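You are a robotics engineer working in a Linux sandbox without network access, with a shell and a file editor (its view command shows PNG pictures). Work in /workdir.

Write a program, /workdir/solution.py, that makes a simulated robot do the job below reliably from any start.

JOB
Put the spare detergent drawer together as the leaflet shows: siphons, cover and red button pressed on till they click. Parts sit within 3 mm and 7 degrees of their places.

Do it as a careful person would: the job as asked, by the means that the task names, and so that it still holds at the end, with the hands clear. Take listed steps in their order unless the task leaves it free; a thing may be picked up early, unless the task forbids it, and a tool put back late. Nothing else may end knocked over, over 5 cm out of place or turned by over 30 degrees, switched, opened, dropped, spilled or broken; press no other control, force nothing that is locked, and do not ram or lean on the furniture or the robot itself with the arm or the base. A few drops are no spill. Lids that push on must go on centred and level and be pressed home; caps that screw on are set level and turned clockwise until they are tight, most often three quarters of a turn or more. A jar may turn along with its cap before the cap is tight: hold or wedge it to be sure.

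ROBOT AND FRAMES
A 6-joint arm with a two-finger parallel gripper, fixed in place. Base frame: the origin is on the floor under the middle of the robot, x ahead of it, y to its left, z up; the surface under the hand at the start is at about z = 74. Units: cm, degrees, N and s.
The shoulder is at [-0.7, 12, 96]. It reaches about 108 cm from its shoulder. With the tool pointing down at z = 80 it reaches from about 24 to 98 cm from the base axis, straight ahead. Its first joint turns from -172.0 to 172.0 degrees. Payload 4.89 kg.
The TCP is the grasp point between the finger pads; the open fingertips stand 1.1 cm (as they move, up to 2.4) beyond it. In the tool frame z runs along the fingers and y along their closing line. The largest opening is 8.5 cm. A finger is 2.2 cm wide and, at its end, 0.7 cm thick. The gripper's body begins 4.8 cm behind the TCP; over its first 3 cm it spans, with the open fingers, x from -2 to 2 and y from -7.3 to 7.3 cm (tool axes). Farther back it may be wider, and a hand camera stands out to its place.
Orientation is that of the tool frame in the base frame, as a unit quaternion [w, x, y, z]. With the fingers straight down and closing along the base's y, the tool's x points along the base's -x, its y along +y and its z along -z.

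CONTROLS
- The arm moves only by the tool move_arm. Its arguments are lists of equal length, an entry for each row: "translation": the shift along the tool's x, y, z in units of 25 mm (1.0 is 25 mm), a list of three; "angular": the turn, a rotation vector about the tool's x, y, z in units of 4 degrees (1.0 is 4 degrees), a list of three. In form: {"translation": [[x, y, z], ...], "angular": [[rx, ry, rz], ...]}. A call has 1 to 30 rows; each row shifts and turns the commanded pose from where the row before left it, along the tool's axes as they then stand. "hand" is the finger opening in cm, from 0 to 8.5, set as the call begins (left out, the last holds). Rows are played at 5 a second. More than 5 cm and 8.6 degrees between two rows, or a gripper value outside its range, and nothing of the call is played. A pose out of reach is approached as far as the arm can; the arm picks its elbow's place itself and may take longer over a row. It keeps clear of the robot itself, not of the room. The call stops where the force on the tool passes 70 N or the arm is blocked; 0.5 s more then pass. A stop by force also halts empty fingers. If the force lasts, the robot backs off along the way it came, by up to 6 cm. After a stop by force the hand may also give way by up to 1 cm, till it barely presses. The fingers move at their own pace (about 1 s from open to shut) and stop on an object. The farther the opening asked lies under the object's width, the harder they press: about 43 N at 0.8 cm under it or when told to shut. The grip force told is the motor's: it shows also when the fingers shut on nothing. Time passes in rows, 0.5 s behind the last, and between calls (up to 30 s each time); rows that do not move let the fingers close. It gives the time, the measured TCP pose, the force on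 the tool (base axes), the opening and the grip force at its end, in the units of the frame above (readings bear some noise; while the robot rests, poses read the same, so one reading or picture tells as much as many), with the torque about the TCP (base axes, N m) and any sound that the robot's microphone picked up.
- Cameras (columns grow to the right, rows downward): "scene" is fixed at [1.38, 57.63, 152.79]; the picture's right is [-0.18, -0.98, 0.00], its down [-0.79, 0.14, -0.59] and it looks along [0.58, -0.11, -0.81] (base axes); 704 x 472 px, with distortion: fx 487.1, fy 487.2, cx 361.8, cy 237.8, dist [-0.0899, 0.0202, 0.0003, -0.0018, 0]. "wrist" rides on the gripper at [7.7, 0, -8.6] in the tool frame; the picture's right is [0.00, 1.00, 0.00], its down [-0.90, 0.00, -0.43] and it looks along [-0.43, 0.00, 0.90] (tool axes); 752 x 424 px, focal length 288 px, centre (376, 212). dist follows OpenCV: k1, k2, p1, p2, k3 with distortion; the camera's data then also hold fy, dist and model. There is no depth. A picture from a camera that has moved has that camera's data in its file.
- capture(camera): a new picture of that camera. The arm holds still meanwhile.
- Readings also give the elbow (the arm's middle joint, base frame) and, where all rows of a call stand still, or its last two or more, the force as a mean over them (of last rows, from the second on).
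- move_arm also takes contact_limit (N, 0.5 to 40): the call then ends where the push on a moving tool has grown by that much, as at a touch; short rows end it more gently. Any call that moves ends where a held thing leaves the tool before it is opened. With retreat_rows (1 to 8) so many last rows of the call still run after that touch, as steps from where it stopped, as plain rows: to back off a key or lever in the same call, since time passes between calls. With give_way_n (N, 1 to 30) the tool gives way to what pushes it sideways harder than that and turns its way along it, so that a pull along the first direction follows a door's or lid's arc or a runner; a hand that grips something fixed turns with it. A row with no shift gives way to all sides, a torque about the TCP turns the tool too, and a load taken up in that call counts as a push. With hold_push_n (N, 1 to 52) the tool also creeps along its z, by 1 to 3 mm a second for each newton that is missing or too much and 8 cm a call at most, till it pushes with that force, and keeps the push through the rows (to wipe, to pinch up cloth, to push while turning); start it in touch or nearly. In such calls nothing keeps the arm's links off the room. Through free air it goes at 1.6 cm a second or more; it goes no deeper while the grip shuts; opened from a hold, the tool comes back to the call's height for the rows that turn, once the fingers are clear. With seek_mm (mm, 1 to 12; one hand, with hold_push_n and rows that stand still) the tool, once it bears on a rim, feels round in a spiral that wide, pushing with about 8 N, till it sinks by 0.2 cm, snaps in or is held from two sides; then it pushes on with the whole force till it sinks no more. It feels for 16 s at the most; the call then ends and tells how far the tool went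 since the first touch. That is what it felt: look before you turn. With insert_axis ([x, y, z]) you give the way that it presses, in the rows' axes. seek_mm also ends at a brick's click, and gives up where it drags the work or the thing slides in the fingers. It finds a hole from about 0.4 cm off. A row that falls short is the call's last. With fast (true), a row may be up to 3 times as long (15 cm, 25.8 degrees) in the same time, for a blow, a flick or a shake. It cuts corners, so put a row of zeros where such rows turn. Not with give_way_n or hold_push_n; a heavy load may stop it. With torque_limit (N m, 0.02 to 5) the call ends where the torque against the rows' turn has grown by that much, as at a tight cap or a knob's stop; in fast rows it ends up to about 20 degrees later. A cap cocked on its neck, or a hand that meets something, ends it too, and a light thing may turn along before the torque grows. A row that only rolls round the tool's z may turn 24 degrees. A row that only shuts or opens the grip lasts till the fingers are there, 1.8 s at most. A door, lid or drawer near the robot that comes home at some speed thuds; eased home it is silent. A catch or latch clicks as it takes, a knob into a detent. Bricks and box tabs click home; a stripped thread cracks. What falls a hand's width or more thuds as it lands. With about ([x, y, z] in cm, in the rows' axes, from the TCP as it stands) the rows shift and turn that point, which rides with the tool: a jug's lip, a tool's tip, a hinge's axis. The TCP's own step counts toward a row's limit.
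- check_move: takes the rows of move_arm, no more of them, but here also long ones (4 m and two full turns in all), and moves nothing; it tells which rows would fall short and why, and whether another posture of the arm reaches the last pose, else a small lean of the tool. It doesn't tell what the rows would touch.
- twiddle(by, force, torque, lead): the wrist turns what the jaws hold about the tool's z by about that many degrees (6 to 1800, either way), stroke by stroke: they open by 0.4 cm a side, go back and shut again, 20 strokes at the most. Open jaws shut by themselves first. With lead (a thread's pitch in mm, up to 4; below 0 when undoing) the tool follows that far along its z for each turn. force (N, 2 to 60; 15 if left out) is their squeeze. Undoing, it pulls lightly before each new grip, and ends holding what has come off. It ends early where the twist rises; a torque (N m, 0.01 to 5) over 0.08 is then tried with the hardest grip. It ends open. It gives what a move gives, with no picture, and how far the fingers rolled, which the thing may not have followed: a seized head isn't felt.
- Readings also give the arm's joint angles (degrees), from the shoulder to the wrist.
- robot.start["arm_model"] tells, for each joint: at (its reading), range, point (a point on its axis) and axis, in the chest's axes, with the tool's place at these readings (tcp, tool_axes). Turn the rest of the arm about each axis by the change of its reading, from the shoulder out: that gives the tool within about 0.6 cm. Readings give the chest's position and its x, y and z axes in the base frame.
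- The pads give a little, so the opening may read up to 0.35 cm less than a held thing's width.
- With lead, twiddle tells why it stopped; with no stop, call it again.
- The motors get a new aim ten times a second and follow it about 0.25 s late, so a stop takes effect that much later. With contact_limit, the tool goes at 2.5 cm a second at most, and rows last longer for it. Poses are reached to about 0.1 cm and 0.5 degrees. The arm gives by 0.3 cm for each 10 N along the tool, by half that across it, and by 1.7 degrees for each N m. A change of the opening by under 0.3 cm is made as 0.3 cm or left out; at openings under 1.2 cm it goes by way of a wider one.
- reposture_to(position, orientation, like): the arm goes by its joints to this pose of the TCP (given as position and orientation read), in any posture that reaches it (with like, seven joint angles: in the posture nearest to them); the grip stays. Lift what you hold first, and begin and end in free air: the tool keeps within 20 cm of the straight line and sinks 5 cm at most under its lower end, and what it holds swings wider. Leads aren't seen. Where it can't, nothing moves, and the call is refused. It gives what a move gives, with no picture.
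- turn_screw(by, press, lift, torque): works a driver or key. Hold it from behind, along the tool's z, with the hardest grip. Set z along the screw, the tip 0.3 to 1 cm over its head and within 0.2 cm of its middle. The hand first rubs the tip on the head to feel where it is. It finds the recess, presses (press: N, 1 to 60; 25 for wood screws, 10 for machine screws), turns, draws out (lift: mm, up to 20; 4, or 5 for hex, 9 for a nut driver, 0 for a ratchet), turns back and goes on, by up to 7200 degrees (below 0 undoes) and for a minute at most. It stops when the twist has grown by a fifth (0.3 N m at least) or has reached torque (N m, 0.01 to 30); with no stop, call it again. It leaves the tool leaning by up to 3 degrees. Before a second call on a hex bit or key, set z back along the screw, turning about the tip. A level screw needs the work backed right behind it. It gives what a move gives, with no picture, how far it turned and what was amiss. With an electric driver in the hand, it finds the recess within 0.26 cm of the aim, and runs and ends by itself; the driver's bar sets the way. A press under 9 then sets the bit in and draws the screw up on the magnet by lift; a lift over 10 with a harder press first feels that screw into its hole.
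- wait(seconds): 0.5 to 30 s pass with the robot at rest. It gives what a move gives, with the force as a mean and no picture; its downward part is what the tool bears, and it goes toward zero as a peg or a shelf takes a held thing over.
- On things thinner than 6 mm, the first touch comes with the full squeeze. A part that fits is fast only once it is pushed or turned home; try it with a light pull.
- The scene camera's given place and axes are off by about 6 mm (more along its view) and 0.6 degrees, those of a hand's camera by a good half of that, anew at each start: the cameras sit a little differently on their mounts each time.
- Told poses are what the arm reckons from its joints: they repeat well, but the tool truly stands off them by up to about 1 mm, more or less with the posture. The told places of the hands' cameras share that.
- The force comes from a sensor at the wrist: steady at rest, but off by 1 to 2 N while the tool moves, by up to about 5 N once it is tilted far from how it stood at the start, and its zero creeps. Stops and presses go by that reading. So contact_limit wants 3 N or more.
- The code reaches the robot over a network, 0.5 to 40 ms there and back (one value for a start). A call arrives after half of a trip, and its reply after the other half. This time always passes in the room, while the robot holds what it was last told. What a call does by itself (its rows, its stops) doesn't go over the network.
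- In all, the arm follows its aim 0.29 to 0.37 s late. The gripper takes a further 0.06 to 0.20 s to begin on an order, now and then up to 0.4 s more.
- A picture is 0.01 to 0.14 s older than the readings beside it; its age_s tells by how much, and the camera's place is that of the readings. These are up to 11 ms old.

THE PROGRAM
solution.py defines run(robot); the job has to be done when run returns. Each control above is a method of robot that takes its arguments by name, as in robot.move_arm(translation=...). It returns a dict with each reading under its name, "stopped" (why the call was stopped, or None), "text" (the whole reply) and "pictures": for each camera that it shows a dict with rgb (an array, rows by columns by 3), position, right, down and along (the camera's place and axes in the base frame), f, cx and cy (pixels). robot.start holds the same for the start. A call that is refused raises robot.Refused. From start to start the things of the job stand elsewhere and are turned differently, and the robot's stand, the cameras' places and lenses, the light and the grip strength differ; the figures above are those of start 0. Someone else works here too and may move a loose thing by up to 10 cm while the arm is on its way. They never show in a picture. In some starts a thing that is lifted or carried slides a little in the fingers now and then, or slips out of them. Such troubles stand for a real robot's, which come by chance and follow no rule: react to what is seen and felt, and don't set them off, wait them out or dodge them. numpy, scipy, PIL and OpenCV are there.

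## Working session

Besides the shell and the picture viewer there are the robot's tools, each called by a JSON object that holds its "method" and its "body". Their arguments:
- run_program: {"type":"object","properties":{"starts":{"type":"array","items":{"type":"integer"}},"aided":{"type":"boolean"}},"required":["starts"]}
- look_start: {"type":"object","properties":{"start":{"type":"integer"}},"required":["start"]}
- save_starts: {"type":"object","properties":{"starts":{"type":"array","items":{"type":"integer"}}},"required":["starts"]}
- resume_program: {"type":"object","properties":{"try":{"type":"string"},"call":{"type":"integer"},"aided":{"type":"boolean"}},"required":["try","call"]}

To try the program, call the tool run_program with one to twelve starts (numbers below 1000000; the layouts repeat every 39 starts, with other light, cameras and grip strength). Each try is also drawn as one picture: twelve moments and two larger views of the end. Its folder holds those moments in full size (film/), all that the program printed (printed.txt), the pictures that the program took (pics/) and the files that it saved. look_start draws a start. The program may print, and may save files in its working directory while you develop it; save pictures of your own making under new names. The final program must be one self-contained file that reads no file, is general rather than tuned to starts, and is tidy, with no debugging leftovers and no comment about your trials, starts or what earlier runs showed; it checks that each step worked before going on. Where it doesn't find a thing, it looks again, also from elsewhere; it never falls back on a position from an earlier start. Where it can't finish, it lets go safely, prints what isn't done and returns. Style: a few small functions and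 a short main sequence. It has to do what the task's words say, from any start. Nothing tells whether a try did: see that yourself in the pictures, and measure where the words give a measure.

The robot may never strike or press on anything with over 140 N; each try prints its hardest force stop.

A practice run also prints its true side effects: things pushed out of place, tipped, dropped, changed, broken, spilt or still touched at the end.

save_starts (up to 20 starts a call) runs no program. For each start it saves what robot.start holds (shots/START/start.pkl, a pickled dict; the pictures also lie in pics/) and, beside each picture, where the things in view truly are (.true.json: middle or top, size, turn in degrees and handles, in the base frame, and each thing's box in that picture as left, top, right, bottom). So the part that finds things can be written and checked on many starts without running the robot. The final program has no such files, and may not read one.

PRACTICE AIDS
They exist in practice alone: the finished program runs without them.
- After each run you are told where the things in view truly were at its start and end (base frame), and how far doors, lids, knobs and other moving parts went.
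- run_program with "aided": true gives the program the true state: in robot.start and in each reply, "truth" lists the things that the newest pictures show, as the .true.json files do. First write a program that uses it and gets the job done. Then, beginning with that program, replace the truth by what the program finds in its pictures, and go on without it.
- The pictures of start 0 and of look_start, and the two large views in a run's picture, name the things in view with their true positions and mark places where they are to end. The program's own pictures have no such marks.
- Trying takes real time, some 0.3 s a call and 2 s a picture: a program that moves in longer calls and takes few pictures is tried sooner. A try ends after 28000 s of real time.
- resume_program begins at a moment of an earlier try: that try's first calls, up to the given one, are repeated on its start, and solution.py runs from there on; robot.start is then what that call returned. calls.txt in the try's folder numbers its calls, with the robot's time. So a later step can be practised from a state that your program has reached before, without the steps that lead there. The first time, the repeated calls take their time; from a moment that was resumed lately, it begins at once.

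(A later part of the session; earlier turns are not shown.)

```bash
cd /workdir && cat src/30_arm.py src/40_plan.py
```

```text
# ---------------------------------------------------------------- arm

class Chain:
    """Forward and inverse kinematics from the arm model that the robot tells."""

    def __init__(self, start):
        model, chest = start["arm_model"], np.array(start["chest position"])
        self.rest, self.limits = np.array(model["at"], float), np.array(model["range"], float)
        self.points, self.axes = np.array(model["point"]) + chest, unit(model["axis"])
        self.crosses = [np.cross(np.eye(3), axis) for axis in self.axes]
        self.tool = frame(tool_pose(start)[:3, :3], np.array(model["tcp"]) + chest)

    def forward(self, joints):
        """The tool's pose, and a point and the axis of each joint."""
        rot, pos, points, axes = np.eye(3), np.zeros(3), [], []
        for point, axis, k, angle in zip(self.points, self.axes, self.crosses, np.radians(joints - self.rest)):
            points.append(rot @ point + pos)
            axes.append(rot @ axis)
            rot = rot @ (np.eye(3) + np.sin(angle) * k + (1 - np.cos(angle)) * k @ k)
            pos = points[-1] - rot @ point
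        return frame(rot, pos) @ self.tool, np.array(points), np.array(axes)

    def seed(self, pose):
        """The start's posture, swung towards the pose and with the wrist rolled to match it."""
        joints = self.rest.copy()
        goal, home = pose[:2, 3] - self.points[0, :2], self.tool[:2, 3] - self.points[0, :2]
        joints[0] += np.degrees(np.arctan2(home[0] * goal[1] - home[1] * goal[0], home @ goal))
        rest = inv(self.forward(joints)[0]) @ pose
        joints[6] += np.degrees(np.arctan2(rest[1, 0] - rest[0, 1], rest[0, 0] + rest[1, 1]))
        return joints

    def solve(self, pose):
        """Joint angles for a pose, or None if it is out of reach or too near a limit."""
        joints = self.seed(pose)
        for _ in range(25):
            tool, points, axes = self.forward(joints)
            error = np.r_[pose[:3, 3] - tool[:3, 3], 30 * rotvec(pose @ inv(tool))]
            if np.abs(error).max() < 1e-3:
                joints[6] = (joints[6] + 180) % 360 - 180
                room = np.minimum(joints - self.limits[:, 0], self.limits[:, 1] - joints)
                return joints if (room >= (5, 5, -1, 12, 5, 5, 6)).all() and 20 < joints[5] < 160 else None
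            jacobian = np.c_[np.cross(axes, tool[:3, 3] - points), 30 * axes].T
            step = np.linalg.solve(jacobian.T @ jacobian + 0.05 * np.eye(7), jacobian.T @ error)
            joints = joints + np.degrees(step) * min(1, 0.5 / max(np.abs(step).max(), 1e-9))
        return None


def tool_pose(reading):
    w, x, y, z = reading["orientation"]
    return frame(Rotation.from_quat([x, y, z, w]).as_matrix(), reading["position"])


def line(start, goal, step=3.0, swing=7.0):
    """Poses along the straight way to a goal, at most a step and a swing apart."""
    length, angle = apart(start, goal)
    count = max(1, int(np.ceil(max(length / step, angle / swing))))
    twist = to_twist(inv(start) @ goal)
    return [start @ from_twist(twist * k / count) for k in range(1, count + 1)]


def rows_along(start, poses):
    steps = np.array([to_twist(inv(a) @ b) for a, b in zip([start] + poses, poses)])
    return (steps[:, :3] / 2.5).tolist(), (np.degrees(steps[:, 3:]) / 4).tolist()


class Trouble(Exception):
    """A step went wrong in a way that calls for a fresh look and another try."""


class Arm:
    """The robot's controls, in poses."""

    def __init__(self, robot):
        self.robot, self.reading, self.chain = robot, robot.start, Chain(robot.start)
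        first = View(robot.start["pictures"]["wrist"])
        self.mount, self.fault, self.gain = inv(self.pose) @ first.told, np.eye(4), None
        self.clicked = False

    @property
    def pose(self):
        return tool_pose(self.reading)

    @property
    def gap(self):
        return self.reading["finger_gap"]

    def play(self, poses, **options):
        """Run through poses. Returns why the arm stopped early, or None."""
        shifts, turns = rows_along(self.pose, poses)
        for k in range(0, len(shifts), 30):
            try:
                self.reading = self.robot.move_arm(translation=shifts[k:k + 30], angular=turns[k:k + 30], **options)
            except self.robot.Refused as refusal:
                raise Trouble(f"a move was refused ({refusal})") from refusal
            self.clicked |= bool(re.search(r"heard:.*(snap|click)", self.reading["text"]))
            if self.reading["stopped"]:
                break
        return self.reading["stopped"]

    def move(self, poses, **options):
        """Run through poses and come to rest, where nothing should be in the way."""
        reason = self.play(poses + poses[-1:], **options)
        if reason:
            raise Trouble(reason)

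    def slide(self, way, step=2.0, **options):
        """Shift the hand without turning it. Returns why it stopped early, or None."""
        return self.play(line(self.pose, shift(*way) @ self.pose, step), **options)

    def align(self, goal):
        """Go to a pose close by. The arm ignores very small steps, so the way leads over a detour."""
        start = self.pose
        if apart(start, goal)[1] > 0.3:
            self.move([shift(z=0.3) @ goal @ turn(Z, 1.5), shift(z=0.3) @ goal @ turn(Z, 1.5), goal])
        else:
            goal = frame(start[:3, :3], goal[:3, 3])
            self.move([shift(z=0.3) @ goal, shift(z=0.3) @ goal, goal])

    def swing(self, start, goal):
        """Poses along a straight line, with the hand turning the way that its joints allow."""
        joints, target = np.array(self.reading["joint angles"]), self.chain.solve(goal)
        if target is None:
            raise Trouble("a pose is out of reach")
        count = int(max(apart(start, goal)[0] / 3, np.abs(target - joints).sum() / 12, 1)) + 1
        error = rotvec(inv(self.chain.forward(joints)[0]) @ start)
        return [frame((self.chain.forward(joints + s * (target - joints))[0]
                       @ from_twist(np.r_[0, 0, 0, (1 - s) * error]))[:3, :3],
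                      start[:3, 3] + s * (goal[:3, 3] - start[:3, 3])) for s in np.linspace(0, 1, count + 1)[1:]]

    def push(self, force, rows=5, **options):
        """Bear straight down with a force."""
        self.play([self.pose] * rows, hold_push_n=force, **options)

    def seek(self):
        """Feel round for the opening on whose rim the held part stands, and sink into it."""
        self.push(10, seek_mm=4, insert_axis=(-self.pose[2, :3]).tolist())

    def set_gap(self, gap):
        self.play([self.pose], hand=float(np.clip(gap, 0, WIDE_OPEN)))

    def look(self):
        view = View(self.robot.capture(camera="wrist")["pictures"]["wrist"], self.gain)
        return view.ride(self.mount, self.fault, self.gap)

    def viewpoint(self, target, heading, lean, distance):
        """The tool pose that aims the hand's camera at a point, leaning from the vertical."""
        camera = frame(pos=target) @ turn(Z, heading) @ turn(Y, -lean) @ DOWN @ turn(Z, 90) @ shift(z=-distance)
        return camera @ inv(self.mount)
# ---------------------------------------------------------------- planning

# Where a part lies, how to take it (the tool's pose in the part's frame, the width held, the opening
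# to come with, and the side to come from, in the part's axes) and where to put it.
Plan = namedtuple("Plan", "source grasp width opening side target")
STANDOFF = 4.0
ROOMY = 1.0
STEEPEST = 62
OPEN_ROW = -23


def room(cloud, solids):
    """The least distance between points with radii and posed shapes, up to ROOMY."""
    least = ROOMY
    for shape, pose in solids:
        local = apply(inv(pose), cloud[:, :3])
        near = shape.near(local, cloud[:, 3:] + least)
        if near.any():
            least = min(least, (shape.distance(local[near]) - cloud[near, 3]).min())
    return least


def placed(cloud, pose):
    return np.c_[apply(pose, cloud[:, :3]), cloud[:, 3]]


class Planner:
    """Chooses grasps, places and viewpoints that the arm reaches without touching anything."""

    def __init__(self, arm, bench):
        self.arm, self.bench, self.solved, self.failed = arm, bench, {}, []

    def joints(self, tool):
        """The joint angles for a pose if it is in reach with the wrist well over the table."""
        key = tuple(np.round(np.r_[tool[:3, 3], 20 * tool[:3, :3].ravel()]))
        if key not in self.solved:
            joints = self.arm.chain.solve(tool)
            fine = joints is not None and self.arm.chain.forward(joints)[1][3:6, 2].min() > TABLE_Z + 13
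            self.solved[key] = joints if fine else None
        return self.solved[key]

    def raised(self, tool, points):
        """A pose of the tool lifted until points that ride with it clear everything on the bench."""
        return shift(z=max(0, self.bench.safe_height - points[:, 2].min())) @ tool

    def crowding(self, tool, gaps, but=None):
        """A cost for how near the hand comes to things, the ground and the leaflet; infinite if it touches."""
        cloud = placed(np.vstack([hand_cloud(round(gap, 1)) for gap in gaps]), tool)
        height = (cloud[:, 2] - cloud[:, 3] - self.bench.ground(cloud[:, :3], 0.15)).min()
        free = room(cloud, self.bench.solids(but)) if height > 0.1 else 0
        leaflet = room(cloud, [(LEAFLET, self.bench.tub @ LEAFLET_PLACE)]) if free > 0.08 else -9
        return np.inf if leaflet < -3 else 0.3 / free - 0.3 + 0.02 / height + 0.6 * (ROOMY - leaflet)

    def grasps(self, part, pose):
        """Ways to hold a part that lies at a pose, as (cost, grasp, width), cheapest first."""
        found = []
        for grip, sign, angle in itertools.product(part.grips, (1, -1), range(0, 360, 15)):
            closing = sign * np.asarray(grip.axis)
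            slope = abs(pose[2, :3] @ closing)
            first = -Z if abs(closing[2]) < 0.5 else Y
            hand = frame(np.c_[np.cross(closing, first), closing, first], grip.middle) @ turn(Y, angle)
            lean = 180 - tilt(pose @ hand)
            if slope > 0.7 or lean > STEEPEST:
                continue
            for (rank, depth), side in itertools.product(enumerate(grip.depths), (0, -0.55, 0.55, -0.85, 0.85)):
                cost = grip.cost + 0.35 * rank + (lean / 40) ** 2 + 4 * slope + 0.2 * bool(angle % 90)
                cost += bool(side) * (0.1 if lean > 20 else 0.8) + (abs(side) > 0.6)
                found.append((cost, hand @ shift(side, 0, depth - fingertip(grip.width)), grip.width))
        return sorted(found, key=lambda f: f[0])

    def approach(self, part, pose, grasp, width):
        """The cost of the best way to come to a grasp, the opening for it and the side to come from."""
        best, itself, tool = (np.inf, None, None), [(part.shape, pose)], pose @ grasp
        if room(placed(hand_cloud(round(width, 1)), tool), itself) < -0.1:
            return best
        for spare, side, cost in ((1.4, Z, 0), (1.4, -tool[:3, 2], 0.2), (0.7, Z, 0.2)):
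            gap, start = round(min(width + spare, WIDE_OPEN), 1), shift(*(STANDOFF * side)) @ tool
            if best[0] > cost + 0.2:
                way = [shift(*(k * side)) @ tool for k in range(4)] + [shift(z=up) @ start for up in (0, 2, 4, 6)]
                free = min(room(placed(hand_cloud(gap), at), itself) for at in way)
                cost += 0.3 / free - 0.3 if free > 0.1 else np.inf
            if best[0] > cost + 0.2 and self.joints(shift(z=5) @ start) is not None:
                cost += self.crowding(tool, (width, gap), part) + self.crowding(start, (gap,), part)
                best = min(best, (cost, gap, side @ pose[:3, :3]), key=lambda b: b[0])
        return best

    def transfer(self, part, pose, targets, steepest=STEEPEST):
        """The best plan to bring a part from a pose to one of the targets, or None."""
        best, plan = 12.0, None
        for cost, grasp, width in self.grasps(part, pose) if targets else ():
            if cost >= best:
                break
            near = [target for target in targets if 180 - tilt(target @ grasp) <= steepest]
            start = self.joints(pose @ grasp) if near else None
            if start is None:
                continue
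            taking, opening, side = self.approach(part, pose, grasp, width)
            taking += 2.5 * sum(np.less(apart(pose @ grasp, tool), (1.5, 20)).all() for tool in self.failed)
            for target in near:
                total = cost + taking + ((180 - tilt(target @ grasp)) / 40) ** 2
                end = self.joints(target @ grasp) if total < best else None
                total += np.inf if end is None else np.abs(end - start).sum() / 600 + (end[6] / 170) ** 4
                if total < best and self.joints(self.raised(target @ grasp, apply(target, part.shape.corners))) is not None:
                    total += self.crowding(target @ grasp, (width, width + 0.7), part)
                    if total < best:
                        best, plan = total, Plan(pose, grasp, width, opening, side, target)
        return plan

    def open_places(self, part, attitudes):
        """Poses of a part, turned all ways, at the roomiest spot on the table in front of the board."""
        spots = grid(self.bench.tub @ shift(y=OPEN_ROW), 24, 2, 2).reshape(-1, 3)
        free = np.min([shape.distance(apply(inv(pose), spots)) for shape, pose in self.bench.solids(part)], axis=0)
        off_reach = np.abs(np.linalg.norm(spots[:, :2] - self.arm.chain.points[0, :2], axis=1) - 58)
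        spot = spots[np.argmax(np.minimum(free, part.radius + 14) - 0.25 * off_reach)]
        return [self.bench.set_down(part.shape, turn(Z, yaw) @ attitude, spot)
                for attitude in attitudes for yaw in range(0, 360, 30)]

    def onward(self, part, pose):
        """A plan to take a part straight to its seat, or else to stand it up in the open. Failing that it goes
        in with the hand at a slant; what can't stand may need a steep one, and is then let go early."""
        def seats(short):
            return [self.bench.tub @ part.seat @ shift(z=short) @ twin for twin in part.twins]

        if plan := self.transfer(part, pose, seats(part.short), 8):
            return plan
        if not part.stands:
            return self.transfer(part, pose, seats(part.engaged - 0.2))
        stood_up = tilt(pose) < 10 and apply(inv(self.bench.tub), pose[:3, 3])[1] < OPEN_ROW + 3
        return (self.transfer(part, pose, [] if stood_up else self.open_places(part, [UPRIGHT]))
                or self.transfer(part, pose, seats(part.short), 25))

    def next_move(self, part, pose):
        """A plan that brings a part onward; or else lays it in the open, if possible so that the next one can."""
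        if plan := self.onward(part, pose):
            return plan
        places = self.open_places(part, part.halfway)
        while plan := self.transfer(part, pose, places):
            if self.onward(part, plan.target):
                return plan
            places = [place for place in places if apart(place, plan.target)[1] > 40]
        places = self.open_places(part, [pose])
        return self.transfer(part, pose, [place for place in places if np.greater(apart(place, pose), (8, 50)).any()])

    def parking(self, part, plan):
        """A place in the open for a part that is held as planned, in the attitude that it was taken in."""
        places = [place for place in self.open_places(part, [plan.source])
                  if self.joints(place @ plan.grasp) is not None and self.joints(shift(z=9) @ place @ plan.grasp) is not None
                  and self.crowding(place @ plan.grasp, (plan.width + 0.7,), part) < 3]
        return min(places, key=lambda place: apart(place, plan.source)[1], default=plan.source)

    def fingertips_on(self, point, but=None):
        """A pose with the shut fingertips on a point, straight down unless that is out of reach; or None."""
        now, best, chosen = np.array(self.arm.reading["joint angles"]), np.inf, None
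        for lean, yaw in itertools.product((0, 6, 12, 20), range(0, 360, 45)):
            tool = (frame(self.bench.tub[:3, :3], point) @ turn(Z, yaw) @ DOWN @ turn(X, lean)
                    @ shift(0, -0.5 * bool(lean), -fingertip(0)))
            if lean < best and self.joints(tool) is not None and self.joints(self.raised(tool, point[None])) is not None:
                cost = lean + np.abs(self.joints(tool) - now).sum() / 300 + self.crowding(shift(z=0.5) @ tool, (0,), but)
                best, chosen = min((best, chosen), (cost, tool), key=lambda option: option[0])
        return chosen

    def viewpoints(self, place, distance, count, leans=(28, 42), points=None, but=None):
        """Poses from which to look at a place from well apart, with the points hidden as little as may be."""
        points = place[None] if points is None else points
        now, options, chosen = np.array(self.arm.reading["joint angles"]), [], []
        for heading, (rank, lean) in itertools.product(range(0, 360, 20), enumerate(leans)):
            tool = self.arm.viewpoint(place, heading, lean, distance)
            joints = self.joints(tool)
            if joints is None or apply(tool, hand_cloud(WIDE_OPEN)[:, :3])[:, 2].min() < self.bench.safe_height:
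                continue
            eye = (tool @ self.arm.mount)[:3, 3]
            hidden = np.any([shape.hides(apply(inv(pose), points), apply(inv(pose), eye))
                             for shape, pose in self.bench.solids(but)], axis=0)
            cost = 4 * hidden.mean() + 0.5 * rank + np.abs(joints - now).sum() / 500 + (joints[6] / 150) ** 2
            options.append((cost + 2 * self.crowding(tool, (WIDE_OPEN,)), unit(eye - place), tool))
        while options and len(chosen) < count:
            chosen.append(min(options, key=lambda o: o[0] + sum(
                4 * max(0, 0.65 - np.linalg.norm(o[1] - other[1])) / 0.65 for other in chosen)))
            options = [o for o in options if o is not chosen[-1] and np.isfinite(o[0])]
        return [tool for cost, _, tool in chosen if np.isfinite(cost)]
```

```bash
cd /workdir && cat src/50_work.py src/60_skills.py src/90_main.py; cat build.py dev.py inject.py x3.py
```

```text
# ---------------------------------------------------------------- looking and moving about

SURE = 0.58
SURVEY = [(24, 0), (0, -18), (-24, -6), (-22, 10), (24, -22), (24, 10), (0, 0), (-24, -26), (42, -8), (-42, -8)]
WALL_JOINT = (-0.39, 3.86, RIM)


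class Worker:
    """The arm at the bench: it travels, looks, and keeps track of the part in the hand."""

    def __init__(self, arm, tub):
        self.arm, self.bench = arm, Bench(tub)
        self.planner = Planner(arm, self.bench)
        self.held, self.plan, self.as_taken, self.in_hand, self.done = None, None, None, None, set()

    @property
    def load(self):
        """The pose of the part in the hand."""
        return self.arm.pose @ self.in_hand

    @property
    def gripping(self):
        """Whether the fingers stand at the width of what they are to hold."""
        return max(self.plan.width - 0.45, 0.35 * self.plan.width) < self.arm.gap < self.plan.width + 0.25

    def over(self, tool):
        """The pose straight above at which the hand and its load clear everything on the bench."""
        cloud = hand_cloud(round(self.arm.gap, 1))
        if self.held:
            load = apply(self.in_hand, self.held.shape.corners)
            cloud = np.vstack([cloud, np.c_[load, np.zeros(len(load))]])
        lowest = (apply(tool, cloud[:, :3])[:, 2] - cloud[:, 3]).min()
        tool = shift(z=max(0, self.bench.safe_height - lowest)) @ tool
        depth = -room(placed(cloud, tool), [(LEAFLET, self.bench.tub @ LEAFLET_PLACE)])
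        return shift(z=2 * max(0, depth)) @ tool

    def rise(self):
        high = self.over(self.arm.pose)
        if high[2, 3] > self.arm.pose[2, 3] + 0.3:
            self.arm.move(line(self.arm.pose, high, 1.5))

    def travel(self, goal, gap=None):
        """Go up, across and down to a pose; the fingers may take another opening on the way across."""
        self.rise()
        poses = [self.arm.pose]
        for pose in self.arm.swing(self.arm.pose, self.over(goal)):
            poses += line(poses[-1], self.over(pose), 4.0, 8.0)
        self.arm.move(poses[1:], **({} if gap is None else {"hand": float(gap)}))
        if self.arm.pose[2, 3] > goal[2, 3] + 0.3:
            self.arm.move(line(self.arm.pose, goal, 1.5), contact_limit=8)
        if apart(self.arm.pose, goal)[0] > 1:
            raise Trouble("the arm fell short")

    def tour(self, viewpoints):
        views = []
        for tool in viewpoints:
            self.travel(tool, WIDE_OPEN)
            views.append(self.arm.look())
        return views

    def touch(self, point, start, but=None):
        """Set the shut fingertips on a point, from a height. Returns how much higher than the point they met something."""
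        tool = self.planner.fingertips_on(point, but)
        if tool is None:
            raise Trouble("the fingers can't get to a place")
        self.travel(shift(z=start) @ tool, 0)
        self.arm.slide(tool[:3, 3] - 0.7 * Z - self.arm.pose[:3, 3], 0.2, contact_limit=4)
        if self.arm.pose[2, 3] > tool[2, 3] - 0.55:
            self.arm.push(5, 3)
        return self.arm.pose[2, 3] - tool[2, 3]

    def learn_camera(self):
        """Look at the tub from several sides and feel its height, to fix its pose and the hand camera's.
        Returns the views."""
        arm, bench, viewpoints = self.arm, self.bench, self.planner.viewpoints
        middle = apply(bench.tub, (0, 0, RIM))
        views = self.tour(viewpoints(middle, 23, 3) + viewpoints(middle, 27, 1, (55, 48))
                          + viewpoints(middle, 21, 1, (3, 12, 20)))
        bench.tub, arm.fault, count = calibrate(views, bench.tub, arm.fault, 1.0)
        higher = self.touch(apply(bench.tub, WALL_JOINT), 1.2) if count >= 3 else np.inf
        if abs(higher) > 0.6:
            raise Trouble("the pictures of the tub don't agree")
        bench.tub, arm.fault, _ = calibrate(views, shift(z=higher) @ bench.tub, arm.fault, 0.01)
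        return views

    def survey(self, stops, views=()):
        """Look over the bench from a number of stops and note where the missing parts are."""
        bench, views = self.bench, list(views)
        for x, y in SURVEY[:stops]:
            views += self.tour(self.planner.viewpoints(apply(bench.tub, (x, y, 0)), 36, 1, (15, 28, 42)))
        for part in sorted(PARTS, key=lambda p: p.tone == "plastic"):
            if part not in bench.poses and views:
                pose, merit = self.look_at_rack(views) if part is GREY_GRILLE else (None, 0)
                if merit < 0.5:
                    pose, merit = max((pose, merit), bench.search(part, views), key=lambda found: found[1])
                if merit > 0.35:
                    bench.poses[part] = pose

    def look_at_rack(self, views):
        """Look for the grille, which shows little colour, at its rack; from close by if the views don't do."""
        rack = apply(self.bench.tub, GRILLE_RACK)
        pose, merit = self.bench.locate(GREY_GRILLE, views, rack)
        if merit > 0.5:
            return pose, merit
        return self.bench.locate(GREY_GRILLE, self.tour(self.planner.viewpoints(rack, 24, 3, (42, 28))), rack)

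    def review(self, views, around, but):
        """Note loose parts that have turned up close around a place."""
        for part in PARTS:
            loose = part in self.bench.poses and part not in self.done and part is not but
            if loose and not self.bench.shown(part, views):
                pose, merit = self.bench.search(part, views, around)
                if merit > 0.5 and apart(pose, self.bench.poses[part])[0] < 11 + 2 * part.radius:
                    self.bench.poses[part] = pose

    def examine(self, part):
        """Find a loose part and measure its pose from close by."""
        for attempt in range(4):
            if part not in self.bench.poses:
                self.survey(3 + 3 * attempt)
            if part in self.bench.poses and self.measure(part, attempt > 0):
                return
        raise Trouble(f"the {part.name} is not to be seen")

    def measure(self, part, again):
        bench, guess = self.bench, self.bench.poses[part]
        place, points = apply(guess, part.shape.middle), apply(guess, part.shape.skin[::7])
        count, leans = 3 if again or part.period > 180 or part is RED_BUTTON else 2, (42, 28) if again else (28, 42)
        views = self.tour(self.planner.viewpoints(place, 20 + 0.7 * part.radius, count, leans, points, part))
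        if not views:
            raise Trouble(f"the camera can't get to the {part.name}")
        self.review(views, place, part)
        pose, merit = bench.locate(part, views, place, [guess])
        if merit < SURE:
            pose, merit = max((pose, merit), bench.search(part, views), key=lambda found: found[1])
        if merit < SURE + 0.1 and again:
            near = place if pose is None else apply(pose, part.shape.middle)
            askew, its_merit = bench.locate(part, views, near, anyhow=True)
            pose, merit = max((pose, merit), (askew, its_merit - 0.06), key=lambda found: found[1])
        if merit < 0.35:
            del bench.poses[part]
            return False
        bench.poses[part] = bench.levelled(part, pose, views)
        return merit > SURE - 0.1 * again and np.linalg.norm(apply(pose, part.shape.middle) - place) < 5

    def inspect(self, parts):
        """Look at parts that were put into the tub. Returns those that aren't in their seats."""
        bench, astray = self.bench, []
        points = np.vstack([apply(bench.poses[part], part.shape.skin[::5]) for part in parts])
        points = points[points[:, 2] > bench.tub[2, 3] + RIM - 1]
        views = self.tour(self.planner.viewpoints(points.mean(0), 23, 3, points=points, but=parts[0]))
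        bench.tub = fit(TUB_BODY, bench.tub, views, level(0.15, 0.01, 0.5, 0.02), bench.solids()[2:], search=6)[0]
        for part in parts:
            seat = bench.seat(part, bench.poses[part])
            pose, share = fit(part, seat, views, spread(0.2, 2), bench.solids(part), search=10)
            distance, angle = apart(seat @ shift(*part.shape.middle), pose @ shift(*part.shape.middle))
            bench.poses[part] = pose
            if share < 0.35 or distance > 0.25 or angle > 4:
                astray.append(part)
        return astray
# ---------------------------------------------------------------- handling

IN_PLANE = np.array([1, 0, 1, 0, 1, 0])
NUDGES = [(0, 0), (0.12, 0.1), (-0.12, -0.1)]
# How a held part may have moved between the pads since it was taken (across, along the closing line, up): hardly,
# straight down or anyhow. With each, how many pixels to search and how much better the picture must then agree.
SLIPS = [(spread((0.04, 0.05, 0.04), (0.25, 0.5, 0.25)), 4, 0), (spread((0.03, 0.05, 0.5), (0.25, 0.4, 0.25)), 25, 0.06),
         (spread((0.4, 0.1, 0.5), (4, 10, 4)), 30, 0.22)]


def pick(worker, part, plan):
    """Take a part as planned, after a last look from just above it."""
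    arm, bench = worker.arm, worker.bench
    side = plan.source[:3, :3] @ plan.side
    worker.planner.failed.append(plan.source @ plan.grasp)
    worker.travel(shift(*(STANDOFF * side)) @ plan.source @ plan.grasp, plan.opening)
    seen, share = fit(part, plan.source, [arm.look()], level(0.2, 0.03, 2, 0.4), bench.solids(part), search=8)
    goal = seen @ plan.grasp
    if share < 0.3 or apart(goal, plan.source @ plan.grasp)[0] > 0.6:
        raise Trouble(f"the {part.name} has moved")
    arm.align(shift(*((STANDOFF - 0.5) * side)) @ goal)
    if arm.slide(goal[:3, 3] - arm.pose[:3, 3], 0.5, contact_limit=7) and apart(arm.pose, goal)[0] > 0.2:
        raise Trouble(f"the fingers met something over the {part.name}")
    off = IN_PLANE * to_twist(inv(arm.pose) @ goal)
    arm.set_gap(plan.width - 1.0)
    worker.plan = plan
    if not worker.gripping:
        arm.set_gap(max(plan.opening, arm.gap + 0.7))
        raise Trouble(f"the fingers missed the {part.name}")
    worker.planner.failed.clear()
    worker.held = part
    worker.in_hand = worker.as_taken = from_twist(off) @ inv(plan.grasp)
    del bench.poses[part]
    worker.rise()


def sense_load(worker, view):
    """Measure how the held part sits in the fingers, in which it may have slid."""
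    arm, part, plan = worker.arm, worker.held, worker.plan
    across = unit(np.cross(arm.pose[:3, 1], Z))
    pads = frame(np.c_[across, arm.pose[:3, 1], np.cross(across, arm.pose[:3, 1])],
                 apply(arm.pose, (0, 0, fingertip(plan.width) - 0.6)))
    fits = [fit(part, arm.pose @ worker.as_taken, [view], sigma, worker.bench.solids(), search, pivot=pads) + (margin,)
            for sigma, search, margin in SLIPS]
    pose, share, _ = max(fits, key=lambda f: f[1] - f[2])
    if share < 0.2 or not worker.gripping:
        raise Trouble(f"the {part.name} is not seen in the hand")
    worker.in_hand = inv(arm.pose) @ pose


def let_go(worker):
    """Open the fingers a little and draw them off the part, the way that they came."""
    arm, pose = worker.arm, worker.load
    arm.set_gap(arm.gap + 0.7)
    worker.bench.poses[worker.held], worker.held = pose, None
    arm.slide(2.5 * unit(0.5 * Z + pose[:3, :3] @ worker.plan.side), 0.5)


def put_down(worker, target):
    """Set the held part on the ground."""
    arm = worker.arm
    worker.travel(shift(z=2.5) @ target @ inv(worker.in_hand))
    sense_load(worker, arm.look())
    arm.align(shift(z=1.0) @ target @ inv(worker.in_hand))
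    arm.slide(-2.6 * Z, 0.15, contact_limit=4)
    let_go(worker)


def aim(worker):
    """Line the held part up over its seat, by pictures that show both. Returns the seat's pose."""
    arm, bench, part = worker.arm, worker.bench, worker.held
    for _ in range(4):
        view = arm.look()
        sense_load(worker, view)
        screens = [(part.shape, worker.load)] + bench.solids()[2:]
        tub, share = fit(TUB_BODY, bench.tub, [view], level(0.1, 0.06, 0.3, 0.1), screens, search=6)
        if share < 0.3:
            raise Trouble("the tub is not where it was")
        seat = tub @ inv(bench.tub) @ bench.seat(part, worker.plan.target)
        goal = seat @ shift(z=part.entry + 0.9) @ inv(worker.in_hand)
        distance, angle = apart(arm.pose, goal)
        if angle > 0.3 or distance > 0.3:
            arm.align(goal)
        if angle < 1 and distance < 0.3:
            break
    return seat


def insert(worker):
    """Lower the held part into its seat as far as it goes lightly, and let go of it."""
    arm, part, target = worker.arm, worker.held, worker.plan.target
    planned = worker.bench.seat(part, target)
    worker.travel(planned @ shift(z=part.entry + 1.6) @ inv(worker.in_hand))
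    for nudge in NUDGES:
        seat = aim(worker)

        def height():
            return (inv(seat) @ worker.load)[2, 3]

        if not arm.slide(apply(seat, (*nudge, part.entry + 0.4)) - worker.load[:3, 3], 0.4, contact_limit=8):
            if not arm.slide(-0.9 * seat[:3, 2], 0.15, contact_limit=6):
                arm.slide((target[2, 3] - planned[2, 3] - 0.45 - height()) * seat[:3, 2], 0.3, contact_limit=8)
        if height() > part.engaged and not arm.clicked:
            arm.seek()
        if not worker.gripping:
            raise Trouble(f"the {part.name} slipped out")
        if height() < part.engaged or arm.clicked:
            return let_go(worker)
        arm.slide((1 + max(0, part.entry - height())) * Z, 0.5)
    raise Trouble(f"the {part.name} does not go in")


def press(worker, part):
    """Push a part home with the shut fingertips, no harder than it takes."""
    arm, bench = worker.arm, worker.bench
    seat = bench.seat(part, bench.poses[part])
    if -0.3 < worker.touch(apply(seat, part.press), part.engaged + 0.7, part) < part.engaged + 0.1:
        for force in (15, 27, 39, 52) if part.clicks else (15, 27):
            if not arm.clicked:
                arm.push(force)
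        bench.poses[part] = seat
    arm.slide(4 * Z, 1.0)


def make_room(worker, part):
    """Move the loose part that is nearest to a hemmed-in one into the open."""
    bench, planner = worker.bench, worker.planner
    skin = apply(bench.poses[part], part.shape.skin)
    gaps = {other: other.shape.distance(apply(inv(pose), skin)).min()
            for other, pose in bench.poses.items() if other is not part and other not in worker.done}
    for other in sorted((other for other in gaps if gaps[other] < 8), key=gaps.get):
        worker.examine(other)
        if plan := planner.transfer(other, bench.poses[other], planner.open_places(other, [bench.poses[other]])):
            pick(worker, other, plan)
            return put_down(worker, plan.target)
    raise Trouble(f"the fingers can't get at the {part.name}")


def bring(worker, part):
    """Take a part one move nearer to its seat. Returns whether it is now in there."""
    worker.examine(part)
    bench, pose = worker.bench, worker.bench.poses[part]
    worker.arm.clicked = False
    if bench.holds(part, pose):
        return True
    plan = worker.planner.next_move(part, pose)
    if plan is None:
        make_room(worker, part)
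        return False
    pick(worker, part, plan)
    if bench.holds(part, plan.target):
        insert(worker)
        return True
    put_down(worker, plan.target)
    return False


def make_fast(worker, part):
    """Press a part that is in its seat home where it needs that. Returns whether it is home."""
    if part.clicks:
        press(worker, part)
        return worker.arm.clicked
    if worker.inspect([part]):
        press(worker, part)
        return not worker.inspect([part])
    return True


def recover(worker):
    """Get the hand empty and clear after something went wrong."""
    arm, bench, part = worker.arm, worker.bench, worker.held
    if part:
        arm.play([arm.pose] * 3)
        if not worker.gripping:
            bench.poses[part] = bench.set_down(part.shape, worker.load, apply(worker.load, part.shape.middle))
            worker.held = None
        else:
            worker.travel(shift(z=3) @ worker.planner.parking(part, worker.plan) @ inv(worker.in_hand))
            arm.slide(-3.6 * Z, 0.2, contact_limit=4)
            let_go(worker)
    worker.rise()


def install(worker, part):
    """Bring a part into its seat and make it fast, trying again after trouble. Returns whether that worked."""
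    for _ in range(12):
        try:
            recover(worker)
            if bring(worker, part) and make_fast(worker, part):
                worker.done.add(part)
                return True
        except Trouble as trouble:
            print(f"{part.name}: {trouble}; trying again")
    return False


def get_bearings(arm):
    """Find the tub from where the arm stands, and then the parts. Returns the worker."""
    board = rough_tub([View(arm.robot.capture(camera="scene")["pictures"]["scene"]), arm.look()])
    if board is None:
        raise Trouble("the work board is not to be seen")
    worker = Worker(arm, board @ turn(Z, 180 * (board[:2, 1] @ board[:2, 3] < 0)))
    overview = worker.tour(worker.planner.viewpoints(board[:3, 3], 45, 1, (12, 24)))
    tub = find_tub(overview) if overview else None
    if tub is None:
        raise Trouble("the tub is not to be seen")
    worker.bench.tub, arm.gain = tub, overview[0].gain
    views = overview + worker.learn_camera()
    for view in views:
        view.pose = view.told @ arm.fault
    worker.survey(3, views)
    return worker


def set_up(arm):
    """Get the bearings, from one place after another. Returns the worker, or None."""
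    home = arm.pose
    for step in ((0, 0, 0), (0, -20, 8), (0, 20, 8), (-12, 0, 12)):
        try:
            arm.slide(max(0, home[2, 3] - arm.pose[2, 3]) * Z)
            arm.move(arm.swing(arm.pose, shift(*step) @ home))
            return get_bearings(arm)
        except Trouble as trouble:
            print(f"{trouble}; looking again from elsewhere")
    return None


def check(worker):
    """Look over all the parts that show, and put right those that have left their seats."""
    showing = [part for part in PARTS[::-1] if part in worker.done and part.shape is not SIPHON]
    for part in reversed(worker.inspect(showing) if showing else []):
        worker.done.remove(part)
        install(worker, part)


def withdraw(worker):
    """Leave the empty hand open and well over the work."""
    worker.arm.slide(8 * Z, hand=WIDE_OPEN)
def run(robot):
    worker = set_up(Arm(robot))
    if worker is None:
        print("Not done: the tub was not found, so no part has been put in.")
        return
    for part in PARTS:
        if not install(worker, part):
            break
    for step in (check, withdraw):
        try:
            recover(worker)
            step(worker)
        except Trouble as trouble:
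            print(f"At the end: {trouble}.")
    missing = [part.name for part in PARTS if part not in worker.done]
    print(f"Not done: {', '.join(missing)}." if missing else "The drawer is put together.")
import glob,sys
def source(last='99'):
    return '\n\n'.join(open(f).read() for f in sorted(glob.glob('/workdir/src/*.py')) if f.split('/')[-1][:2]<=last)
if __name__=='__main__':
    s=source()
    for extra in sys.argv[1:]: s+='\n\n'+open(extra).read()
    open('/workdir/solution.py','w').write(s)
# ---- development wrapper (not part of the solution)
import sys as _sys, pickle as _pickle, time as _time, traceback as _tb, os as _os
np.set_printoptions(precision=2,suppress=True,linewidth=170)
_LOG=open('log.txt','w'); _S={'n':0,'pic':0,'w':None,'truth':{},'t':0}
_TN={GREEN_SIPHON:'green siphon',BLUE_SIPHON:'blue siphon',GREY_GRILLE:'grey powder grille',BLUE_COVER:'pale blue siphon cover',TEAL_GATE:'teal liquid gate',RED_BUTTON:'red release button',FRONT_PANEL:'drawer front panel',GEL_INSERT:'yellow gel insert'}
def L(*a): print(*a,file=_LOG,flush=True)
def _tw(p):
    t=to_twist(p); return f'{t[:3]} {np.degrees(t[3:]).round(1)}'
class _Robot:
    def __init__(s,r): s.r=r; s.start=r.start; s.Refused=r.Refused
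    def __getattr__(s,name):
        f=getattr(s.r,name)
        def call(**k):
            _S['n']+=1; r=f(**k)
            for t in r.get('truth') or []: _S['truth'][t['name']]=t
            if name=='capture':
                _S['pic']+=1; _S['last']=r['pictures'][k['camera']]
            else:
                o={a:b for a,b in k.items() if a not in('translation','angular')}
                w=_S['w']; p=tool_pose(r); loc=apply(inv(w.bench.tub),p[:3,3]) if w else p[:3,3]
                tx=r['text']; snd=[l for l in tx.split('\n') if l.startswith('heard') or 'first touch' in l or 'seek' in l.lower() or 'sank' in l.lower()]
                L(f"   #{_S['n']} t{r.get('t',0):.0f} {len(k.get('translation',[]))}r {o} -> {loc} tilt {180-tilt(p):.1f} F{np.array(r['ft_force']).round(0)} gap {r['finger_gap']:.2f}/{r['finger_force']:.0f}", (r['stopped'] or '')[:70], ' '.join(snd)[:260])
            return r
        return call
def _wrap(owner,name,after=None):
    f=getattr(owner,name) if not isinstance(owner,dict) else owner[name]
    def g(*a,**k):
        if not after: L(name.upper(),*[x.name for x in a if isinstance(x,Part)])
        r=f(*a,**k)
        if after: after(r,*a,**k)
        return r
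    if isinstance(owner,dict): owner[name]=g
    else: setattr(owner,name,g)
def _look(v,arm):
    v.n=_S['n']; w=_S['w']
    _pickle.dump(dict(pic=_S['last'],gain=v.gain,mount=arm.mount,fault=arm.fault,gap=arm.gap,tool=arm.pose,tub=w and w.bench.tub,poses=w and {p.name:x for p,x in w.bench.poses.items()},held=w and w.held and (w.held.name,w.in_hand,w.plan.width),truth=dict(_S['truth'])),open(f'v{v.n:03d}.pkl','wb'))
    L(f'   #{v.n} picture')
def _vs(part,pose):
    t=_S['truth'].get(_TN[part])
    if not t or pose is None: return ''
    return f"vs truth {apply(pose,part.shape.middle)-t['centre']} tilt {t.get('tilt')}"
def _where(part,pose):
    if pose is None: return 'None'
    p=inv(_S['w'].bench.tub)@pose
    return f'{apply(p,part.shape.middle)} tilt {tilt(p):.1f} yaw {np.degrees(np.arctan2(p[1,0],p[0,0])):.0f} {_vs(part,pose)}'
_wrap(Arm,'look',_look)
_wrap(Worker,'__init__',lambda r,w,*a: _S.update(w=w))
_wrap(Bench,'locate',lambda r,b,part,*a,**k: L(f'  locate {part.name} {r[1]:.2f}',_where(part,r[0])))
_wrap(Planner,'transfer',lambda r,pl,part,*a: L('  plan',part.name,r and f'w{r.width} open {r.opening:.1f} lean {180-tilt(r.source@r.grasp):.0f}->{180-tilt(r.target@r.grasp):.0f} tip {apply(r.grasp,(0,0,fingertip(r.width)))} side {r.source[:3,:3]@r.side} to {apply(inv(pl.bench.tub),r.target[:3,3])}'))
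_wrap(Worker,'touch',lambda r,*a: L(f'  touch {r:.2f}'))
_wrap(Worker,'inspect',lambda r,*a: L('  astray',[p.name for p in r]))
_wrap(globals(),'calibrate',lambda r,*a: L('  calibrate',r[0][:3,3],_tw(r[1]),r[2]))
_wrap(globals(),'sense_load',lambda r,w,*a: L('  in hand',_tw(w.in_hand@w.plan.grasp),_vs(w.held,w.load)))
_fit=fit
def fit(body,guess,views,*a,**k):
    r=_fit(body,guess,views,*a,**k); who=_sys._getframe(1).f_code.co_name
    if who not in('rate','calibrate','levelled','panel_marks'):
        L(f"  fit[{who}] {getattr(body,'name','tub')} share {r[1]:.2f} moved {_tw(inv(guess)@r[0])}",_vs(body,r[0]) if isinstance(body,Part) else '')
        _pickle.dump((getattr(body,'name','tub'),[getattr(v,'n',0) for v in views],guess,r[0]),open(f'fits.pkl','ab'))
    return r
for _n in ('make_room','pick','put_down','insert','press','let_go','install'): _wrap(globals(),_n)
_ti=Trouble.__init__
def _tinit(s,*a): L('TROUBLE',*a); _ti(s,*a)
Trouble.__init__=_tinit
_run=run
def run(robot):
    t0=_time.process_time()
    try: _run(_Robot(robot))
    except Exception: L(_tb.format_exc()); __import__("builtins").print("CRASH")
    L('cpu',_time.process_time()-t0)
# ---- fault injection (development only)
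_F={'rng':None,'left':None}
class _Faulty:
    def __init__(s,r):
        s.r=r; s.start=r.start; s.Refused=r.Refused; _F['rng']=np.random.default_rng(int(np.asarray(r.start['pictures']['wrist']['rgb']).sum())); _F['seen']=None; _F['count']={}
    def __getattr__(s,name):
        f=getattr(s.r,name)
        if name!='move_arm': return f
        def call(**k):
            w=_S['w']
            if not (w and w.held): _F['seen']=None; return f(**k)
            if _F['seen'] is not w.plan:
                _F['seen']=w.plan; c=_F['count'][w.held]=_F['count'].get(w.held,0)+1; _F['left']=DROP(w.held,c,_F['rng'])
            n=len(k['translation'])
            if _F['left'] is None or 'hand' in k: return f(**k)
            if _F['left']>=n: _F['left']-=n; return f(**k)
            m=max(1,_F['left']); _F['left']=None
            f(**{**k,'translation':k['translation'][:m],'angular':k['angular'][:m]})
            z=dict(translation=[[0,0,0]],angular=[[0,0,0]])
            f(hand=min(8.5,w.plan.width+0.6),**z); r=dict(f(hand=w.plan.width-1.0,**z)); r['stopped']='INJECTED: the held thing left the tool'
            return r
        return call
_run2=run
def run(robot): _run2(_Faulty(robot))
def DROP(part,count,rng): return int(rng.integers(5,20)) if count==(2 if part.shape is SIPHON else 1) else None
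import builtins as _b
def print(*a,**k):
    if k.get('file'): _b.print(*a,**k)
def _run(robot):
    worker=set_up(Arm(robot))
    _b.print('failed:',[part.name for part in PARTS if not install(worker,part)])
    recover(worker); check(worker); withdraw(worker)
```

```bash
cd /workdir && cat lib.py t22.py t21.py sm.py lg.sh ed.py; ls runs | tail -40
```

```text
import sys,glob,pickle,json
sys.path.insert(0,'/workdir')
for _f in sorted(glob.glob('/workdir/src/*.py')):
    exec(compile(open(_f).read(),_f,'exec'))
from mont import mont
np.set_printoptions(precision=3,suppress=True,linewidth=150)

class Fake:
    def __init__(s,st): s.start=st
def load(s):
    d=sorted(glob.glob(f'/workdir/runs/*_start{s}/rec.pkl'))[-1]
    st,rec=pickle.load(open(d,'rb')); arm=Arm(Fake(st)); V={}; T={t['name']:t for t in st['truth']}
    for tag,p,r in rec:
        if p is None: continue
        V[tag]=View(p,arm.gain).ride(arm.mount,arm.fault,r['finger_gap'])
        if arm.gain is None: arm.gain=V[tag].gain
        T.update({t['name']:t for t in r['truth']})
    return st,arm,V,T
def draw(view,items,k=2,crop=None):
    im=np.clip(view.rgb[...,::-1]*255,0,255).astype(np.uint8); im=cv2.resize(im,None,fx=k,fy=k,interpolation=cv2.INTER_CUBIC); allp=[]
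    for n,(shape,pose) in enumerate(items):
        pts=shape.edges(apply(inv(pose),view.pose[:3,3]))[0]; px=(view.project(apply(pose,pts))+0.5)*k-0.5; allp.append(px)
        for p in np.clip(px,-1e4,1e4): cv2.circle(im,(int(p[0]*8),int(p[1]*8)),6,[(0,0,255),(0,255,0),(255,0,255),(0,255,255)][n%4],-1,cv2.LINE_AA,3)
    if crop:
        c=np.vstack(allp[:1]).mean(0) if len(allp[0]) else np.array([0,0]); im=cv2.getRectSubPix(im,(crop,crop),tuple(float(x) for x in c))
    return im
S14=[0,1,2,3,4,5,7,8,9,11,14,16,18,21]
TN={GREEN_SIPHON:'green siphon',BLUE_SIPHON:'blue siphon',GREY_GRILLE:'grey powder grille',BLUE_COVER:'pale blue siphon cover',TEAL_GATE:'teal liquid gate',RED_BUTTON:'red release button',FRONT_PANEL:'drawer front panel',GEL_INSERT:'yellow gel insert'}
def cmp(part,pose,T):
    if pose is None: return 'NONE'
    t=T[TN[part]]; c=apply(pose,part.shape.middle)-t['centre']-np.array([0,0,0.15])
    tilt=np.degrees(np.arccos(np.clip(pose[2,2],-1,1))); yaw=np.degrees(np.arctan2(pose[1,0],pose[0,0]))
    return 'd %.2f dz %.2f tilt %3.0f/%3.0f dyaw %4.0f'%(np.linalg.norm(c[:2]),c[2],tilt,t.get('tilt',0),(yaw-t['yaw']+part.period/2)%part.period-part.period/2)
PN={p.name:p for p in PARTS}
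def lv(run,n):
    d=pickle.load(open(f'/workdir/runs/{run}/v{n:03d}.pkl','rb'))
    v=View(d['pic'],d['gain']).ride(d['mount'],d['fault'],d['gap']); v.d=d; return v
def fits(run):
    f=open(f'/workdir/runs/{run}/fits.pkl','rb'); out=[]
    while True:
        try: out.append(pickle.load(f))
        except EOFError: return out
def pics(run): return sorted(int(f[-7:-4]) for f in glob.glob(f'/workdir/runs/{run}/v[0-9]*.pkl'))
from lib import *
def state(run,n):
    n=[k for k in pics(run) if k>=n][0]; d=lv(run,n).d; s=run.split('start')[1]
    st=pickle.load(open(f'shots/{s}/start.pkl','rb')); arm=Arm(Fake(st)); w=Worker(arm,d['tub']); w.bench.poses={PN[k]:v for k,v in d['poses'].items()}; return w
def show(w,r):
    return r and f'w{r.width} lean {180-tilt(r.source@r.grasp):.0f}->{180-tilt(r.target@r.grasp):.0f} tip {apply(r.grasp,(0,0,fingertip(r.width))).round(1)} to {apply(inv(w.bench.tub),r.target[:3,3]).round(1)}'
if __name__=='__main__':
    w=state('016_start10',36); print({p.name:apply(inv(w.bench.tub)@x,p.shape.middle).round(1).tolist() for p,x in w.bench.poses.items()})
    p=w.planner.next_move(GREEN_SIPHON,w.bench.poses[GREEN_SIPHON]); print(show(w,p))
    for k in np.arange(0,4.1,1): print(k,w.planner.crowding(shift(z=k)@p.source@p.grasp,(3.4,),GREEN_SIPHON))
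    w=state('016_start13',275); part=RED_BUTTON; print({p.name:apply(inv(w.bench.tub)@x,p.shape.middle).round(1).tolist() for p,x in w.bench.poses.items()})
    for yaw in range(0,360,90):
        t=w.bench.tub@part.seat@shift(z=0.95+fingertip(2))@turn(Z,yaw)@DOWN
        print(yaw,t[:3,3],w.arm.chain.solve(t),w.arm.chain.solve(shift(z=9)@t),w.planner.crowding(t,(2,2.7),part))
    print(w.arm.chain.limits)
from lib import *
ims=[]
for a in sys.argv[1:]:
    run,n=a.split(':'); ns=[k for k in pics(run) if k>=int(n)]
    for k in ns[:2]: ims.append(np.clip(lv(run,k).rgb[:340,130:620,::-1]*300,0,255).astype(np.uint8))
mont(ims,'tmp/a.png',4 if len(ims)!=6 else 3,1)
# sm.py run... : one line per part of what happened
import sys,re,glob
for pat in sys.argv[1:]:
  for d in sorted(glob.glob(f'/workdir/runs/{pat}*')):
    try: lines=open(d+'/log.txt').read().split('\n')
    except FileNotFoundError: continue
    out=[]; cur='setup:'; last=0
    for l in lines:
        m=re.match(r'\s+#(\d+)',l)
        if m: last=int(m[1])
        if l.startswith('INSTALL'): out.append(cur); cur=l.split()[1 if 'cover' not in l else 2][:5]+f'@{last}:'
        elif l.startswith('PICK'): cur+='K'
        elif l.startswith('PUT_DOWN'): cur+='d'
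        elif l.startswith('INSERT'): cur+='I'
        elif l.startswith('PRESS'): cur+='p'
        elif l.startswith('MAKE_ROOM'): cur+='G'
        elif 'seek_mm' in l: cur+='s'
        elif 'heard' in l and 'snap' in l: cur+='*'
        elif l.startswith('TROUBLE'): cur+=f'[{last} '+re.sub(r'stopped in row \d+: |the |;.*','',l[8:]).replace('INJECTED: held thing left tool','INJ').replace('held thing left tool','DROP')[:28]+']'
        elif l.startswith('  astray') and "'" in l: cur+=f'({last} {l[9:]})'
        elif l.startswith('Traceback'): cur+='CRASH'
    t=' '.join(out+[cur]); t=re.sub(r'(([A-Za-z]*)\[\d+ ([^\]]*)\])(\2\[\d+ \3\]){2,}',r'\1...',t); print(d.split('/')[-1],t,'end',last)
#!/bin/bash
# lg.sh run from to [width]: log between two patterns, without pictures and travel rows
awk -v a="$2" -v b="$3" 'index($0,a){p=1} p&&b!=""&&index($0,b){exit} p' runs/$1/log.txt | grep -v "picture$" | grep -v "hand': 8.5}" | grep -v "listcomp" | sed 's/stopped in row \([0-9]*\): the force on the tool changed.*/touch r\1/; s/fit\[sense_load\].*//; s/{.contact_limit.: \([0-9]*\)}/cl\1/; s/{.hand.: \([0-9.]\{1,4\}\)[0-9]*}/h\1/' | grep -v '^ *$' | cut -c1-${4:-150}
def sub(f,a,b,n=1):
    s=open('/workdir/src/'+f).read(); assert s.count(a)>=1,(f,a); s=s.replace(a,b) if n==0 else s.replace(a,b,n); open('/workdir/src/'+f,'w').write(s)
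def between(f,a,b,new):
    s=open('/workdir/src/'+f).read(); i=s.index(a); j=s.index(b,i) if b else len(s); open('/workdir/src/'+f,'w').write(s[:i]+new+s[j:])
009_start18
009_start21
009_start3
009_start4
009_start5
009_start7
009_start8
009_start9
010_start0
011_start0
012_start2
012_start4
013_start16
013_start18
013_start2
013_start5
014_start1
015_start10
015_start12
015_start6
016_start10
016_start12
016_start13
016_start17
016_start19
016_start20
016_start22
016_start23
016_start24
016_start3
016_start6
016_start7
017_start10
017_start13
017_start17
017_start20
017_start22
017_start24
017_start26
017_start33
```

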